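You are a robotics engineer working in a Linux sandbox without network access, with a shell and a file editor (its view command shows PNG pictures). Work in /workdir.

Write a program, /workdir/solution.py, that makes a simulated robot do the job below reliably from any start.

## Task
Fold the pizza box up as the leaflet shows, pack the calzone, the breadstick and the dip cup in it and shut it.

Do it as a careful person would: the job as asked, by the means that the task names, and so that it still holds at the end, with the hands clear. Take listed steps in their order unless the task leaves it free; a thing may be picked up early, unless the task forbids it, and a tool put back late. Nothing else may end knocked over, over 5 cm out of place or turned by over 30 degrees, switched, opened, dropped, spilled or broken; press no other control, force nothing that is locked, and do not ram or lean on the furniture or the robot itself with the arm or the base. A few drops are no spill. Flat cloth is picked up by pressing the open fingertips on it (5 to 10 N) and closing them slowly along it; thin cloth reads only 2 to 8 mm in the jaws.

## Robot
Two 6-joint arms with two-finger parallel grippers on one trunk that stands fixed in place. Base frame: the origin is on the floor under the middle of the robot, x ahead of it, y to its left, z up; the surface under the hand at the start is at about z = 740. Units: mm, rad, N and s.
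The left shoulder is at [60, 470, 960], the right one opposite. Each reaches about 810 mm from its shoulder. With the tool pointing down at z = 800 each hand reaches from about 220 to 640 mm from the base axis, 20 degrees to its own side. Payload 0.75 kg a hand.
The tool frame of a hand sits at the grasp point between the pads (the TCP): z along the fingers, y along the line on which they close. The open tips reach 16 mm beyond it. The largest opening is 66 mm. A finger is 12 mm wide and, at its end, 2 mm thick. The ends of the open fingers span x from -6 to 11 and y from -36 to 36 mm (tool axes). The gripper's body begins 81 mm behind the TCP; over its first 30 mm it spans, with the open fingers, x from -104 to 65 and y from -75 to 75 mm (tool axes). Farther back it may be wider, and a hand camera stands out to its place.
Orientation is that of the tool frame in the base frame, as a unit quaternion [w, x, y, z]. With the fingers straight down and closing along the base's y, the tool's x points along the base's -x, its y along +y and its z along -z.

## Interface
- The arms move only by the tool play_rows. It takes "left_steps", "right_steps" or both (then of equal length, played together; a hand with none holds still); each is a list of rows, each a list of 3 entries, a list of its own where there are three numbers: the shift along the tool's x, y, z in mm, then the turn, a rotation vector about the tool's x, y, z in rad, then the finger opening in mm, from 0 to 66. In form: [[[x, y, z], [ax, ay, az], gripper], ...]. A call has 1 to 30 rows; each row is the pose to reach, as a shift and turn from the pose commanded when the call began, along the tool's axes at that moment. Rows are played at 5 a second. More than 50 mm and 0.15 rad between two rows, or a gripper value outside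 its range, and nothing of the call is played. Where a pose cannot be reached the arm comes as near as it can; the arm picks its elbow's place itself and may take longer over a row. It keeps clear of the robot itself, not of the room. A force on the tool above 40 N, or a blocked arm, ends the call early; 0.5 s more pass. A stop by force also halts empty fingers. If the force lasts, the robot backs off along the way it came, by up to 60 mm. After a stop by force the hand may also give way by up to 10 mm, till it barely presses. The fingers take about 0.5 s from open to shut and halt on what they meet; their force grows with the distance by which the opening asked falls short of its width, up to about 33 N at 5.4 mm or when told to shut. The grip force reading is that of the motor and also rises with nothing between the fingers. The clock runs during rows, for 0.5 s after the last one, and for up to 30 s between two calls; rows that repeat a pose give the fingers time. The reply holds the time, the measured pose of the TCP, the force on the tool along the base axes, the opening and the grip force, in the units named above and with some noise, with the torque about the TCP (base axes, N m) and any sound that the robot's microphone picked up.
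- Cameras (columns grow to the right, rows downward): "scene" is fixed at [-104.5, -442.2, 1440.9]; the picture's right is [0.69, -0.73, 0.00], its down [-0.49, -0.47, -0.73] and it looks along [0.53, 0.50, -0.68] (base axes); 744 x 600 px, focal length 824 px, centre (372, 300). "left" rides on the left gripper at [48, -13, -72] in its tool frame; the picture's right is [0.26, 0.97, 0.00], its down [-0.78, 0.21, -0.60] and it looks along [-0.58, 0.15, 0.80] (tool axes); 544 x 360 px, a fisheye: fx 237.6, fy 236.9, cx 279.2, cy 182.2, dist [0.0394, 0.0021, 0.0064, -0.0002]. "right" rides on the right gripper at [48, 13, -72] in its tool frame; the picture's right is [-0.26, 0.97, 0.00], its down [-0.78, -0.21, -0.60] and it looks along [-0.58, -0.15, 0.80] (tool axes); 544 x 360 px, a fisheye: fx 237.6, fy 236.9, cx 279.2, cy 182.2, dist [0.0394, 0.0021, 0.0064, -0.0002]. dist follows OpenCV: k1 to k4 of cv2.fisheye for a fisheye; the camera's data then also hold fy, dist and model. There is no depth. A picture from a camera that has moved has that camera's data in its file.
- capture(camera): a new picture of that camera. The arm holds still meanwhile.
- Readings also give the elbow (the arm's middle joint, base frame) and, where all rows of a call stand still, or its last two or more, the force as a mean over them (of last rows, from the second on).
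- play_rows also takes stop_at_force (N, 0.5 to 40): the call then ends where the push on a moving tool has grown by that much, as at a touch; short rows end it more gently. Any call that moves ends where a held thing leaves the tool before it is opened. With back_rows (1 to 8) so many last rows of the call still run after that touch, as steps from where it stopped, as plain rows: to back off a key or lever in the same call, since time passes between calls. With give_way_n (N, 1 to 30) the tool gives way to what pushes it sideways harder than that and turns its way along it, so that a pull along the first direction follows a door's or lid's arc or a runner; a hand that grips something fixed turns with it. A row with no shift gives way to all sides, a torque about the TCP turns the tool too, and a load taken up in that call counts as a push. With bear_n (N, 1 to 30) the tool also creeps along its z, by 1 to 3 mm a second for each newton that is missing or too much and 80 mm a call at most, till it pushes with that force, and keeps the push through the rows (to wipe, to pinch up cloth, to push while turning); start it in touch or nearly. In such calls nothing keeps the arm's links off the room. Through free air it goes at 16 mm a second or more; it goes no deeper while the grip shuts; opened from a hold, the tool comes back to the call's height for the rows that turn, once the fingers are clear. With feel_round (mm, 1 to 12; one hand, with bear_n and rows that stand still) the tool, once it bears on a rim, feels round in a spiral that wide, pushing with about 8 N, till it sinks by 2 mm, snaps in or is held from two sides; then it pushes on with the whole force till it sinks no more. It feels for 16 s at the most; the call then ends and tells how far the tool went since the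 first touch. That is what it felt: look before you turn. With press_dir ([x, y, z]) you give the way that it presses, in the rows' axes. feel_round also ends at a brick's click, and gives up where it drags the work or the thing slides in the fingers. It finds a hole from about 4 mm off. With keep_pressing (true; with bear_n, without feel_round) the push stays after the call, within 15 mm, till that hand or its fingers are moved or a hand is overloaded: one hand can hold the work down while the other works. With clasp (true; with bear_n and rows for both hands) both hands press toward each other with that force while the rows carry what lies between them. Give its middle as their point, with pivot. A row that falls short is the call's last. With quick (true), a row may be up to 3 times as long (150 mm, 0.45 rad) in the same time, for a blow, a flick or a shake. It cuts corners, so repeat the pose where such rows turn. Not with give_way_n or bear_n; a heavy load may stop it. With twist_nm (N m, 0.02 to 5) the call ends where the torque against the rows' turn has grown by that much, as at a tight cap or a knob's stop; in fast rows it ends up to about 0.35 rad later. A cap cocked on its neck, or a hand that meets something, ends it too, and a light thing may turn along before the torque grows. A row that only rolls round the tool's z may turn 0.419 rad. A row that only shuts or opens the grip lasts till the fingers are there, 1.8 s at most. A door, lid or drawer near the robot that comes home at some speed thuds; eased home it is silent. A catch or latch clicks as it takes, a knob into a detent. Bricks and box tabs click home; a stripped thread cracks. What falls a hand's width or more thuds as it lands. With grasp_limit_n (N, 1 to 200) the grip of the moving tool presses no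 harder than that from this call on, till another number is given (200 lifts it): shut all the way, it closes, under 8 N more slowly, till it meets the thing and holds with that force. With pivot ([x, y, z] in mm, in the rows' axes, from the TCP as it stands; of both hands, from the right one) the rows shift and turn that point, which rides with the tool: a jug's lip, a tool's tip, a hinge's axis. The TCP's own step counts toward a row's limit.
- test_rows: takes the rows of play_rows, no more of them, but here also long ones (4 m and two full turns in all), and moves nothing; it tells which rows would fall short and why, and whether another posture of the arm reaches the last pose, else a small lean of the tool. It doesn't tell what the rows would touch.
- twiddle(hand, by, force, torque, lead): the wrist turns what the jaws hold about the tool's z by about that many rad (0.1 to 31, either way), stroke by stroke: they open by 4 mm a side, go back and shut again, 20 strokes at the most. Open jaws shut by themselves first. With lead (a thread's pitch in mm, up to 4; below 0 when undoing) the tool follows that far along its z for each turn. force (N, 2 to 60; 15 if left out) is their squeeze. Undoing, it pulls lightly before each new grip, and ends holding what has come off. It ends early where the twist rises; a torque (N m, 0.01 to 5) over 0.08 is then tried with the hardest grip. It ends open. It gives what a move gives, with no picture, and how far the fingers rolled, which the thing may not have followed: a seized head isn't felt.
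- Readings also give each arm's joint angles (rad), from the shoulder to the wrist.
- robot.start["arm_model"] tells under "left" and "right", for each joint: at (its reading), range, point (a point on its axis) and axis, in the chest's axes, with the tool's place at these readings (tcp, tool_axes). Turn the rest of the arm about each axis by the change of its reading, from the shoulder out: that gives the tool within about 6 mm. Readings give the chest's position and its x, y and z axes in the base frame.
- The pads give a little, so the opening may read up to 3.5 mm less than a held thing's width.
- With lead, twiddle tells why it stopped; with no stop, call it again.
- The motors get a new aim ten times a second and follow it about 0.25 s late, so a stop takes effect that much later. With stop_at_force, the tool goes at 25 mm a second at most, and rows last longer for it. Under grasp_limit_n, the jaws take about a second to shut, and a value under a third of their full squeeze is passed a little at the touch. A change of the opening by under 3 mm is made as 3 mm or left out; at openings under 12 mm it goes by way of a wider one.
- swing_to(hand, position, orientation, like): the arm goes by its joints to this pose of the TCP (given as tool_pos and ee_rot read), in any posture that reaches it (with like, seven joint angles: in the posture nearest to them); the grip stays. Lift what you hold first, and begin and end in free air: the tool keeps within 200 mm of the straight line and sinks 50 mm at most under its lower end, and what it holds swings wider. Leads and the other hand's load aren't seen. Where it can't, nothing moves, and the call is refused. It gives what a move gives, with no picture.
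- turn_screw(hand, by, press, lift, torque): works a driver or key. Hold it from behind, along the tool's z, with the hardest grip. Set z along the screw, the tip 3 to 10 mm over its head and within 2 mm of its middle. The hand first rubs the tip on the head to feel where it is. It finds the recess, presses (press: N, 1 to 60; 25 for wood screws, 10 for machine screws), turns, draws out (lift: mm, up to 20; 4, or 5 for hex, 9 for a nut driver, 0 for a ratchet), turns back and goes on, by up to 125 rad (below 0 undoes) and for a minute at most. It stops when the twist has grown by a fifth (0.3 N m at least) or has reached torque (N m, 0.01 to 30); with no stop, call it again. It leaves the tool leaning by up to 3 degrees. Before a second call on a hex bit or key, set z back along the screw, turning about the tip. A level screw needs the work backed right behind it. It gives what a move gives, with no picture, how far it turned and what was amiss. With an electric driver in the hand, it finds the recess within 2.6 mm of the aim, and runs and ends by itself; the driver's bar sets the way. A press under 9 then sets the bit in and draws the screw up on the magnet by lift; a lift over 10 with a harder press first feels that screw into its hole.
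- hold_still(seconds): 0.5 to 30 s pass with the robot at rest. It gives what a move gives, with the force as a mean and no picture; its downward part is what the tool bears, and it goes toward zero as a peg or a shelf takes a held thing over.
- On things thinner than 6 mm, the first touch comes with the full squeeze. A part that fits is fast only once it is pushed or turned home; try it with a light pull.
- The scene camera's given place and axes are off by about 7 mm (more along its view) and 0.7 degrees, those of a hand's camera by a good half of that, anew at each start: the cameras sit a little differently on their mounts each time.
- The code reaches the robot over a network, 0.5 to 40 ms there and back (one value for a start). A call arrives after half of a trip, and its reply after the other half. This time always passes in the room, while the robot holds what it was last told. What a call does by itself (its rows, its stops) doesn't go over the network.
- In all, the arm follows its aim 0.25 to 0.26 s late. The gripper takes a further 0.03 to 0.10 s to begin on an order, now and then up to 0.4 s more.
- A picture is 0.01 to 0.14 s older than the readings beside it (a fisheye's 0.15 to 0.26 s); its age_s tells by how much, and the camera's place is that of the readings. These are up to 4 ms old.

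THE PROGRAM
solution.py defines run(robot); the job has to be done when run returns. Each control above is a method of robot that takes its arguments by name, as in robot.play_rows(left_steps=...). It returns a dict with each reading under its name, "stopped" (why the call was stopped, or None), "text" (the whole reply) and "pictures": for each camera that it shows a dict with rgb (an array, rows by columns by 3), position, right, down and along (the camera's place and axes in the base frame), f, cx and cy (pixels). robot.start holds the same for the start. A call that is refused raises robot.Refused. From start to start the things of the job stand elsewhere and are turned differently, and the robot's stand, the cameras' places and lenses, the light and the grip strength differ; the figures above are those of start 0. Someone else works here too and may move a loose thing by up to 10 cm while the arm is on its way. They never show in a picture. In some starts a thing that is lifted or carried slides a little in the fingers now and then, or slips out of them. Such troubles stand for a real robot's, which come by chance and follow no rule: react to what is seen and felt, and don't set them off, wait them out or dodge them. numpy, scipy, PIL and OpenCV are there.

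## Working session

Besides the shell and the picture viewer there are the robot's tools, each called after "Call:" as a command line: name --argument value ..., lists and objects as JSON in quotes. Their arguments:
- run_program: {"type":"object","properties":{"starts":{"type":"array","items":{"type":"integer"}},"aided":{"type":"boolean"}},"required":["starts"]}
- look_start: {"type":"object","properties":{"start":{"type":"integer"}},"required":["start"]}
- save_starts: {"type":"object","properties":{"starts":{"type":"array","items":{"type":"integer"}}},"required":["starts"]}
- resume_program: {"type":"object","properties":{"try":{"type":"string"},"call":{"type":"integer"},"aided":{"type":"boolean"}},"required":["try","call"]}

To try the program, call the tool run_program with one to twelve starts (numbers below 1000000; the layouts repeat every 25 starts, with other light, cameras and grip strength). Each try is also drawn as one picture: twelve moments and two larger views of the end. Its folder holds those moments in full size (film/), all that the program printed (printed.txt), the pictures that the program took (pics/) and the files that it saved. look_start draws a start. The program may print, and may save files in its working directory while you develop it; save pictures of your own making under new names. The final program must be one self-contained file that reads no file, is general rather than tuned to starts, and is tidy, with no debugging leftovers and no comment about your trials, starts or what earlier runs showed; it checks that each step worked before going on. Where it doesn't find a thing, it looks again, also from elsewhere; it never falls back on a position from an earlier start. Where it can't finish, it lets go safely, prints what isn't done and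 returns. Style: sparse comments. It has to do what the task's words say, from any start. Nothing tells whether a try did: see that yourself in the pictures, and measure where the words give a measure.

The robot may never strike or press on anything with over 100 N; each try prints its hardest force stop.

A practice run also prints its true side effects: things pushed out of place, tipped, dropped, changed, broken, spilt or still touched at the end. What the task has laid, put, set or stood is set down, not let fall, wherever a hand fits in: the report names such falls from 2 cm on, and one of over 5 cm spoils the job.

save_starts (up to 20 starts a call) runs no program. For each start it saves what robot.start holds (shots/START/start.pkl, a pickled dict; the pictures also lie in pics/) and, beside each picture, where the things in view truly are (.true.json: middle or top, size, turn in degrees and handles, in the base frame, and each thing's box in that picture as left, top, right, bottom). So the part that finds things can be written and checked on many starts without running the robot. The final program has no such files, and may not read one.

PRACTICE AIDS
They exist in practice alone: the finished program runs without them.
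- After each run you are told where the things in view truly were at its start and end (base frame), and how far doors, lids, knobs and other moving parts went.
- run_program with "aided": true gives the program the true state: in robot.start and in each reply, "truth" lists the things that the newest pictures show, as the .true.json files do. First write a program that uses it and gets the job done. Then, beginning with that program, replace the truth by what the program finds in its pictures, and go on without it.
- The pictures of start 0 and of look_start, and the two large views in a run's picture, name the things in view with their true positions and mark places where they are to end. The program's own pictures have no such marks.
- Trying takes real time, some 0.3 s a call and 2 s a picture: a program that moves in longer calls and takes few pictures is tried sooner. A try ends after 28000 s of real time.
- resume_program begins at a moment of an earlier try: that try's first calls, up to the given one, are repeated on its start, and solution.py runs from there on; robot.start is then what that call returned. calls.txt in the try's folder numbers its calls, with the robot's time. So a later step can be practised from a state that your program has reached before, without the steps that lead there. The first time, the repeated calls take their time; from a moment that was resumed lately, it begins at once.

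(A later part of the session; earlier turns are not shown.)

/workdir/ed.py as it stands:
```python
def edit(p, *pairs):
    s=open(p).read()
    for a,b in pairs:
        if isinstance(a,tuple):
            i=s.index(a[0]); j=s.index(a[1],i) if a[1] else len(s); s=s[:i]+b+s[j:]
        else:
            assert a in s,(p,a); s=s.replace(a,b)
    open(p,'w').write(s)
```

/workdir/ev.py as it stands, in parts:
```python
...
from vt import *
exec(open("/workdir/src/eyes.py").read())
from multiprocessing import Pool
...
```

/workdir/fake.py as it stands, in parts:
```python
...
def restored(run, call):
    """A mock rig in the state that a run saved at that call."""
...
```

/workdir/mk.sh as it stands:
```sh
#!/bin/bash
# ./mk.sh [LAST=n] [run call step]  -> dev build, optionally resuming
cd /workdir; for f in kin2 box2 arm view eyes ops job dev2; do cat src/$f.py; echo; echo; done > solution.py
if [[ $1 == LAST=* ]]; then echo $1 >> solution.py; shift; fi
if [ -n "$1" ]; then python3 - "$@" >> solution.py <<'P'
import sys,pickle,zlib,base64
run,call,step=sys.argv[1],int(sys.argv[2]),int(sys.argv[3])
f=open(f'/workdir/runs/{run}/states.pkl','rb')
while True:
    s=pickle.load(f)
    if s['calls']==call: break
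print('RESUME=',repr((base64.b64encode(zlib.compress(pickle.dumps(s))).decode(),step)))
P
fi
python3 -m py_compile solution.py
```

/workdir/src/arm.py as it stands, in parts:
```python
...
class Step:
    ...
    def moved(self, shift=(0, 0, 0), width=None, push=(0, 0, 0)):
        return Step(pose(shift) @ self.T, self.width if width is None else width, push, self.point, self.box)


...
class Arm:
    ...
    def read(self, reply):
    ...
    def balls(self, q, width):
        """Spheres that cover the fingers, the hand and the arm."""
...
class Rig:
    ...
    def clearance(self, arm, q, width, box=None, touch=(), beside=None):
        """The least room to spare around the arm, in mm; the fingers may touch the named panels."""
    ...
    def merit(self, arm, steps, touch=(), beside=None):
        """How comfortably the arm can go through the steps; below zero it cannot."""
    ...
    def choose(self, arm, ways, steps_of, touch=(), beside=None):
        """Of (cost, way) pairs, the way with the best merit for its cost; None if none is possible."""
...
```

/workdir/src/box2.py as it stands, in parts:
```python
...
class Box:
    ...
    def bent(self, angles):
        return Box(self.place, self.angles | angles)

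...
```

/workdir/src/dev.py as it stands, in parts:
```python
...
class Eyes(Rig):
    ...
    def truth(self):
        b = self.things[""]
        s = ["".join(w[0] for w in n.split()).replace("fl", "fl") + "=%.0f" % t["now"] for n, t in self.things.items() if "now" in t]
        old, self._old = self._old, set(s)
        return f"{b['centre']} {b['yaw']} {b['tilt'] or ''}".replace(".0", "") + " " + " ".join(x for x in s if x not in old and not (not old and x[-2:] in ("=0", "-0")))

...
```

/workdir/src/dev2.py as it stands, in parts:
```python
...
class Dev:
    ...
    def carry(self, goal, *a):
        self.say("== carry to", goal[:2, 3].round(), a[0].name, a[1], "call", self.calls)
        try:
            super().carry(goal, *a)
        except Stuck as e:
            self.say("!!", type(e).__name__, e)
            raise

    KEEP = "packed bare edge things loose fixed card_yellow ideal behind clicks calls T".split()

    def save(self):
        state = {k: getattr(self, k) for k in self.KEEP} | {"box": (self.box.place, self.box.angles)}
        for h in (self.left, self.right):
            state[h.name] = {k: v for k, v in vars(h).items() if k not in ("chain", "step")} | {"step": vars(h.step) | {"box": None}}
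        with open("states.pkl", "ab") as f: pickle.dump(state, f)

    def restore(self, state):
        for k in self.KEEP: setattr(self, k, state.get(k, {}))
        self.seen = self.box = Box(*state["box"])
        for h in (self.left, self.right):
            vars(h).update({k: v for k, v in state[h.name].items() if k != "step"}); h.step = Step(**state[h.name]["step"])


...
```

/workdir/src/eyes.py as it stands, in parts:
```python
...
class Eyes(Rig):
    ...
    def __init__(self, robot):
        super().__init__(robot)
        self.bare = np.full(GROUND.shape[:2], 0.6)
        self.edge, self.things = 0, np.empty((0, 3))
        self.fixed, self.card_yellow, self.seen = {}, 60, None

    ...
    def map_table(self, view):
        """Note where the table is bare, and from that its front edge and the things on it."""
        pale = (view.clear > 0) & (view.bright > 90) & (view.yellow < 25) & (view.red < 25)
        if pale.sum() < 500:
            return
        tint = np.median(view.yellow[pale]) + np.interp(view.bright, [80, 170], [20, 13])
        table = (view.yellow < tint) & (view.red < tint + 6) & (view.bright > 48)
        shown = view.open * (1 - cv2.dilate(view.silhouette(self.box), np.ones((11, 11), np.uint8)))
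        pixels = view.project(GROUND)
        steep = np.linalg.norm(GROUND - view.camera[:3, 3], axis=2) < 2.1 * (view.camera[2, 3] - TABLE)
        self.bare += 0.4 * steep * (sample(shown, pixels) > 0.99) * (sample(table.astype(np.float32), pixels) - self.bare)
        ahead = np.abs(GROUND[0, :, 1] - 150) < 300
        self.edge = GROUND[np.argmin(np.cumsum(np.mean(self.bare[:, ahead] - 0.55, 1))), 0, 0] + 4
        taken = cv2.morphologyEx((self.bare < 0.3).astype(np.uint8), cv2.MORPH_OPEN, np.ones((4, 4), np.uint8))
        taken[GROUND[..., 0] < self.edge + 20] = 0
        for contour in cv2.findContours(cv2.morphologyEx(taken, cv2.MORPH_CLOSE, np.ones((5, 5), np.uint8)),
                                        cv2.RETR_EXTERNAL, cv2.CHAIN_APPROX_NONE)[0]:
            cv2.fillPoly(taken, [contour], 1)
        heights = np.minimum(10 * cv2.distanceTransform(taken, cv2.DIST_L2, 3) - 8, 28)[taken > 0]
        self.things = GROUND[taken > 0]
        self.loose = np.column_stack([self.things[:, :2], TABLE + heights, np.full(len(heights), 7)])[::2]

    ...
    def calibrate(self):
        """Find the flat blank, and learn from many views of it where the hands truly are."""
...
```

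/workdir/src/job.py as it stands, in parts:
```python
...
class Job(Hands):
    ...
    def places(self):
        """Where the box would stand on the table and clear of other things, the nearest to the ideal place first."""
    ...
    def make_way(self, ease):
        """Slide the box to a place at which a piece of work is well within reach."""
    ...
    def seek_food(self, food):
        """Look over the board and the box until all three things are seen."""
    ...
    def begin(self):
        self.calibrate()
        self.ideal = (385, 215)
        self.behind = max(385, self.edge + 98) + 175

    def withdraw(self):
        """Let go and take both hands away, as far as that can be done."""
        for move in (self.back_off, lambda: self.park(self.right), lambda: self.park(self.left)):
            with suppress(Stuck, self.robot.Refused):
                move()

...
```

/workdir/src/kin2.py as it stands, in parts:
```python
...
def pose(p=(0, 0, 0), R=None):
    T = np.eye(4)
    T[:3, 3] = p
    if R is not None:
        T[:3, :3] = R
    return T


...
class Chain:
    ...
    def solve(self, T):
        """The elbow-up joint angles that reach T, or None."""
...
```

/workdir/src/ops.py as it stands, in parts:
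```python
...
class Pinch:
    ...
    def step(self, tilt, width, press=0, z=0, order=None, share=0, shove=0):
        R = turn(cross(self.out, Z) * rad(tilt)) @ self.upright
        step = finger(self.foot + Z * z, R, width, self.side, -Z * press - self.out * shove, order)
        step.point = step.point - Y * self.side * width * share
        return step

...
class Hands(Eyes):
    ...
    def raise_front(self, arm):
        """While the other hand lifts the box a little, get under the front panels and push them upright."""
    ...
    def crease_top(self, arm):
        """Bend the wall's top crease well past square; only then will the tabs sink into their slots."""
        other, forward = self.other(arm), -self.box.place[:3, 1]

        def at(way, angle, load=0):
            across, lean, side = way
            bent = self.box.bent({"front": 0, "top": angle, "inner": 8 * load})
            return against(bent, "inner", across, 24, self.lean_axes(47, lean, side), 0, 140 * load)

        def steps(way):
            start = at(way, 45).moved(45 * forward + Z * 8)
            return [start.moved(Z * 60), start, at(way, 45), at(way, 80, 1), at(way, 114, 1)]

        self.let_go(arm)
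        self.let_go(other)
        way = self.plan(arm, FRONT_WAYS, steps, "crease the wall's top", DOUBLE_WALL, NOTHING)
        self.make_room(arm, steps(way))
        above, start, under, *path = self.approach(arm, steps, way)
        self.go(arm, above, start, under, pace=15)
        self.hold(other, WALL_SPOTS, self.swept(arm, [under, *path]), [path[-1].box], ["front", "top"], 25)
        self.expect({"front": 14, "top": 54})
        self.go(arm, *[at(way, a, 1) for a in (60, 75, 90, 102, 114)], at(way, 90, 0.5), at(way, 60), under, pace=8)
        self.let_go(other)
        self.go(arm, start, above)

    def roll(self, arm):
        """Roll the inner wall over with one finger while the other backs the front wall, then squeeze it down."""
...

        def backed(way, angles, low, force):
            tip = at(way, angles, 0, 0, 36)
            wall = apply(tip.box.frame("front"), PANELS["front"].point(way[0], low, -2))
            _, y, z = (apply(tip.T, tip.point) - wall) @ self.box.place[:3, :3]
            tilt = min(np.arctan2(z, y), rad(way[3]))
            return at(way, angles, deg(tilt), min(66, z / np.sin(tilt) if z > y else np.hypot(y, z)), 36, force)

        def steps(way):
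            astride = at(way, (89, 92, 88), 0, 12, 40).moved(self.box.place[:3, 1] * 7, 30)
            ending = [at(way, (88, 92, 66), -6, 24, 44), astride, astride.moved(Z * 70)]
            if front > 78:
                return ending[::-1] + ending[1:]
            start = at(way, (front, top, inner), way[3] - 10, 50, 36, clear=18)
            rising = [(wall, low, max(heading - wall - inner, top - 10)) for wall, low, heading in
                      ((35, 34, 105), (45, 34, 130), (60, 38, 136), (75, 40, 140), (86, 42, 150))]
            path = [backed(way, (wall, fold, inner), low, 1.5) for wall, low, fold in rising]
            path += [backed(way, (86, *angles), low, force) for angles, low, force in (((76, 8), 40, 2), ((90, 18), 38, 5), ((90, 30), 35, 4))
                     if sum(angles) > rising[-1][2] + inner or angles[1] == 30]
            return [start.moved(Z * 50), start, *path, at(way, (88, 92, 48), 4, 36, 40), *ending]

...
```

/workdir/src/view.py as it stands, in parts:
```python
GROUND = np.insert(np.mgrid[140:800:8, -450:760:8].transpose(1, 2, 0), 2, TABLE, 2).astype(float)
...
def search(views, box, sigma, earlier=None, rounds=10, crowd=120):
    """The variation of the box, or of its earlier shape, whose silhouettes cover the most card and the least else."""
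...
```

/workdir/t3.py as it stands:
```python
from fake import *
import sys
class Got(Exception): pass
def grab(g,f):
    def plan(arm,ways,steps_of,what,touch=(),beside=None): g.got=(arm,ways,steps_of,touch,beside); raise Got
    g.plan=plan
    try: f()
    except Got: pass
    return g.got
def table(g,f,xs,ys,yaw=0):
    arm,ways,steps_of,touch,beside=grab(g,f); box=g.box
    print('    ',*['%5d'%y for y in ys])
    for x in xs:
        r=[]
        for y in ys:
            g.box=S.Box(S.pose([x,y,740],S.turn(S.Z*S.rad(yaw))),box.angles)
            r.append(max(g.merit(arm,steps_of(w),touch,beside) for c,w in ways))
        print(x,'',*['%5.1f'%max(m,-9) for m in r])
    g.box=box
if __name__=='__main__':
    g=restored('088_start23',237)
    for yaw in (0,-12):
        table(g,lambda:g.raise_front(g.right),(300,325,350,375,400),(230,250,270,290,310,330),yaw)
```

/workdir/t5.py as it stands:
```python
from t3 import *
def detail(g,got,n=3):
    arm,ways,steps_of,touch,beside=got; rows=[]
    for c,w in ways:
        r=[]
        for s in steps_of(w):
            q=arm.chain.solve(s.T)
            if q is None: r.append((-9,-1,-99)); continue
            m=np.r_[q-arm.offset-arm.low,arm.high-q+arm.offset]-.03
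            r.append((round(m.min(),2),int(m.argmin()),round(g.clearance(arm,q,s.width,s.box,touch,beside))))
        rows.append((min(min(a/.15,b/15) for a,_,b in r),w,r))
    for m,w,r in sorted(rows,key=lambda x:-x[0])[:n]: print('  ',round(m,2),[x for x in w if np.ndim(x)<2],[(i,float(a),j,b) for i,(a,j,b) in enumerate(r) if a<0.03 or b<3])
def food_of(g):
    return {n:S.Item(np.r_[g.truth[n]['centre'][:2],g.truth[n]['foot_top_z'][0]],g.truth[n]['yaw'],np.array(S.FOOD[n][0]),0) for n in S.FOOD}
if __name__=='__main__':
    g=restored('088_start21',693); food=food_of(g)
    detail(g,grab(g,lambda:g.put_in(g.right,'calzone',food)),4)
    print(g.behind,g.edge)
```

```bash
cd /workdir && cat > t4.py <<'P'
from t5 import *
g=restored('088_start21',256); arm,ways,steps_of,touch,beside=grab(g,lambda:g.roll(g.right))
d=np.linalg.norm(g.loose[:,:2]-[407,-88],axis=1); print('map top near cup',(g.loose[d<27,2]+7-740).round())
for s in steps_of((0,22,1,45))[:9]:
    c,r=arm.balls(arm.chain.solve(s.T),s.width)
    h=np.maximum(np.linalg.norm(c[:,:2]-[404,-85],axis=1)-27,0); v=np.maximum(c[:,2]-775,0); k=np.argmin(np.hypot(h,v)-r)
    print('tcp',s.T[:3,3].round(),'tilt %.0f w%.0f'%(np.degrees(np.arccos(-s.T[2,2])),s.width),'ball',k,c[k].round(),'gap %.0f'%(np.hypot(h,v)-r)[k],'model %.0f'%g.clearance(arm,arm.chain.solve(s.T),s.width,s.box,touch,S.NOTHING))
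P
python3 t4.py; grep -E "^(26[2-6]) " runs/088_start21/calls.txt; ls runs/088_start21/film | tr '\n' ' '
```

```text
map top near cup [18.  9. 18.  9.  9. 13. 18. 18. 26.  9. 32. 18. 32. 13.]
tcp [390. -85. 831.] tilt 35 w50 ball 0 [ 389. -106.  813.] gap 31 model 40
tcp [390. -85. 781.] tilt 35 w50 ball 0 [ 389. -106.  763.] gap -7 model 2
tcp [391. -35. 801.] tilt 45 w66 ball 0 [389. -59. 774.] gap -4 model 10
tcp [390. -13. 800.] tilt 45 w66 ball 2 [391. -59. 788.] gap 1 model 15
tcp [390.   2. 806.] tilt 45 w63 ball 3 [391. -56. 804.] gap 15 model 27
tcp [390.  19. 811.] tilt 45 w58 ball 3 [391. -38. 811.] gap 27 model 40
tcp [390.  35. 812.] tilt 40 w51 ball 4 [392. -33. 830.] gap 43 model 54
tcp [387.  41. 807.] tilt 28 w49 ball 3 [380.  -9. 826.] gap 58 model 54
tcp [383.  46. 798.] tilt 24 w46 ball 2 [374.  12. 815.] gap 72 model 36
262 680.6 s play_rows
263 680.6 s capture
264 687.8 s play_rows
265 688.9 s play_rows
266 689.6 s swing_to
00_0s.png 01_56s.png 02_102s.png 03_180s.png 04_292s.png 05_461s.png 06_648s.png 07_906s.png 08_1126s.png 09_1397s.png 10_1637s.png 11_1931s.png 
```

```bash
cd /workdir
cat > t2.py <<'P'
from fake import *
import cv2,re
ims=[]
for run in ('088_start21','088_start46','087_start16','088_start31'):
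    call=int(re.search(r'== roll the inner wall over call (\d+)',open(f'runs/{run}/log.txt').read())[1]); g=restored(run,call)
    im=cv2.resize((g.bare[::-1,::-1]*200).clip(0,255).astype(np.uint8),None,fx=5,fy=5,interpolation=0); im=cv2.cvtColor(im,8)
    for x,y,z,r in g.loose: cv2.circle(im,(int((752-y)/8*5+2),int((796-x)/8*5+2)),1,(0,int(np.clip((z-740)*9,0,255)),255),-1)
    for n in ('calzone','breadstick','dip cup'):
        x,y,_=g.truth[n]['centre']; cv2.circle(im,(int((752-y)/8*5+2),int((796-x)/8*5+2)),17 if n=='dip cup' else 5,(255,0,0),2)
    ims.append(im[40:360,400:700])
cv2.imwrite('v/a.png',np.hstack(ims))
P
python3 t2.py
```

```text
(no output)
```

View /workdir/v/a.png

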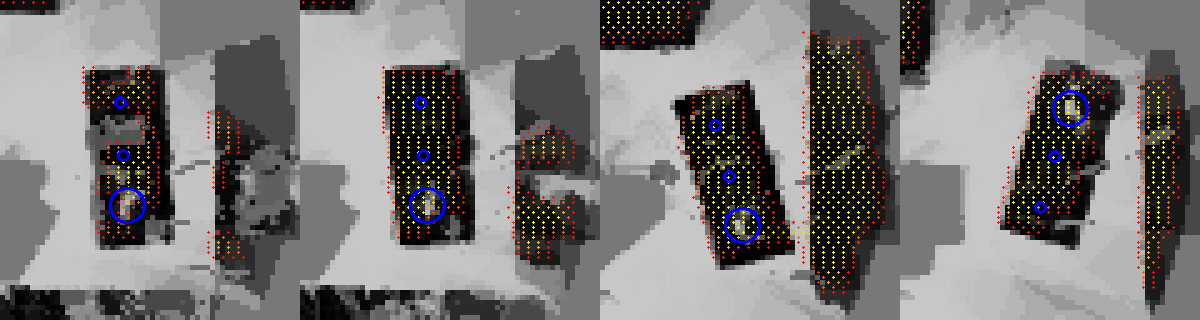

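```bash
cd /workdir && grep -h "has moved" runs/0[78]*/log.txt | sort | uniq -c; python3 - <<'P'
from ed import edit
edit('src/eyes.py',("        self.edge, self.things = 0, np.empty((0, 3))\n","        self.edge, self.things, self.tall = 0, np.empty((0, 3)), np.zeros(GROUND.shape[:2], bool)\n"),
(("        taken = cv2.morphologyEx((self.bare < 0.3)","        self.things = GROUND[taken > 0]"),'''        self.list_things()

    def list_things(self):
        taken = ((self.bare < 0.3) & (GROUND[..., 0] > self.edge + 20) | self.tall).astype(np.uint8)
        for contour in cv2.findContours(cv2.morphologyEx(taken, cv2.MORPH_CLOSE, np.ones((3, 3), np.uint8)),
                                        cv2.RETR_EXTERNAL, cv2.CHAIN_APPROX_NONE)[0]:
            cv2.fillPoly(taken, [contour], 1)
        taken = cv2.morphologyEx(cv2.morphologyEx(taken, cv2.MORPH_OPEN, np.ones((3, 3), np.uint8)), cv2.MORPH_CLOSE, np.ones((5, 5), np.uint8))
        heights = np.minimum(10 * cv2.distanceTransform(taken, cv2.DIST_L2, 3) - 8 + 30 * self.tall, 28)[taken > 0]
'''))
edit('src/job.py',("""        self.calibrate()
        self.ideal = (385, 215)
        self.behind = max(385, self.edge + 98) + 175
""","""        self.calibrate()
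        self.ideal = (385, 215)
        self.behind = max(385, self.edge + 98) + 175
        with suppress(Stuck):
            for item in self.seek_food({}).values():
                for x, y, _, radius in item.balls():
                    self.tall |= np.linalg.norm(GROUND[..., :2] - [x, y], axis=2) < radius - 3
            self.list_things()
"""))
edit('src/ops.py',("        def backed(way, angles, low, force):","        def backed(way, angles, low, force, widest=66):"),
("min(66, z / np.sin(tilt) if z > y else np.hypot(y, z)), 36, force)","min(widest, z / np.sin(tilt) if z > y else np.hypot(y, z)), 36, force)"),
("way[3] - 10, 50, 36, clear=18)","way[3] - 10, 22, 36, clear=18)"),
("path = [backed(way, (wall, fold, inner), low, 1.5) for wall, low, fold in rising]","path = [backed(way, (wall, fold, inner), low, 1.5, min(66, 2 * wall - 32)) for wall, low, fold in rising]"))
edit('src/dev2.py',('KEEP = "packed','KEEP = "tall packed'),("for k in self.KEEP: setattr(self, k, state.get(k, {}))","for k in self.KEEP: setattr(self, k, state.get(k, getattr(self, k)))"))
P
sed -n '/def list_things/,/def find_blank/p' src/eyes.py | tail -5
cat > feas.py <<'P'
"""Offline feasibility of the front-wall work and packing on every layout, with the logged maps and true food."""
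from t5 import *
import glob,re
from multiprocessing import Pool
def one(run):
    log=open(f'runs/{run}/log.txt').read(); out=[run[4:]]
    for what,f in (('fold the front',lambda g:g.raise_front(g.right)),("crease the wall's top",lambda g:g.crease_top(g.right)),('roll the inner wall over',lambda g:g.roll(g.right))):
        m=re.search(f'== {what} call (\\d+)',log)
        if m: g=restored(run,int(m[1]))
        else:
            g=restored(run,int(re.search('== fold the front call (\\d+)',log)[1])); g.box=g.box.bent({'front':38,'top':10} if 'top' in what else {'front':13,'top':51})
            if 'roll' in what: g.ideal=(385,100)
        for item in food_of(g).values():
            for x,y,_,r in item.balls(): g.tall|=np.linalg.norm(S.GROUND[...,:2]-[x,y],axis=2)<r-3
        g.list_things(); g.left.step=g.left.step.moved(); g.right.step=g.right.step.moved()
        g.box=S.Box(g.places()[0],g.box.angles); p0=g.box.place[:2,3]
        arm,ways,steps_of,touch,beside=grab(g,lambda:f(g))
        def ease():
            w=g.choose(arm,ways,steps_of,touch,S.NOTHING); return -1 if w is None else g.merit(arm,steps_of(w),touch,S.NOTHING)
        e=ease(); s=f'{what.split()[0]} {p0.astype(int).tolist()} {e:.1f}'
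        if e<0:
            g.settle=lambda t:None; g.make_way(ease); g.box=S.Box(S.pose([*g.ideal,740]),g.box.angles); s+=f'->{np.array(g.ideal).astype(int).tolist()} {ease():.1f}'
        out.append(s.replace(', ',','))
    return ' | '.join(out)
if __name__=='__main__':
    runs={}
    for r in sorted(glob.glob('runs/08[3-8]_start*')):
        if '== fold the front call' in open(r+'/log.txt').read(): runs[int(r.split('start')[-1])%25]=r[5:]
    print(sorted(set(range(25))-set(runs)))
    for s in Pool(2).map(one,[runs[k] for k in sorted(runs)],1):
        if '->' in s or ' 0.0' in s: print(s)
P
OMP_NUM_THREADS=1 python3 feas.py
```

```text
      1 !! Again the box has moved
     11 !! Again the dip cup has moved
      1 STUCK the box has moved
        heights = np.minimum(10 * cv2.distanceTransform(taken, cv2.DIST_L2, 3) - 8 + 30 * self.tall, 28)[taken > 0]
        self.things = GROUND[taken > 0]
        self.loose = np.column_stack([self.things[:, :2], TABLE + heights, np.full(len(heights), 7)])[::2]

    def find_blank(self, view, guess, shift, yaw):
[0, 1, 2, 4, 5, 7, 11, 15, 24]
start12 | fold [385,215] 0.2 | crease [385,215] 0.1 | roll [385,100] -1.0->[355,130] 0.4
start16 | fold [385,215] 0.2 | crease [385,215] 0.1 | roll [365,140] -1.0->[335,145] 0.7
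start48 | fold [385,215] 0.2 | crease [385,215] 0.1 | roll [385,100] -1.0->[385,140] 0.3
```

```bash
cd /workdir && ./mk.sh && echo 'MAXCALL=1100' >> solution.py
```

```text
(no output)
```

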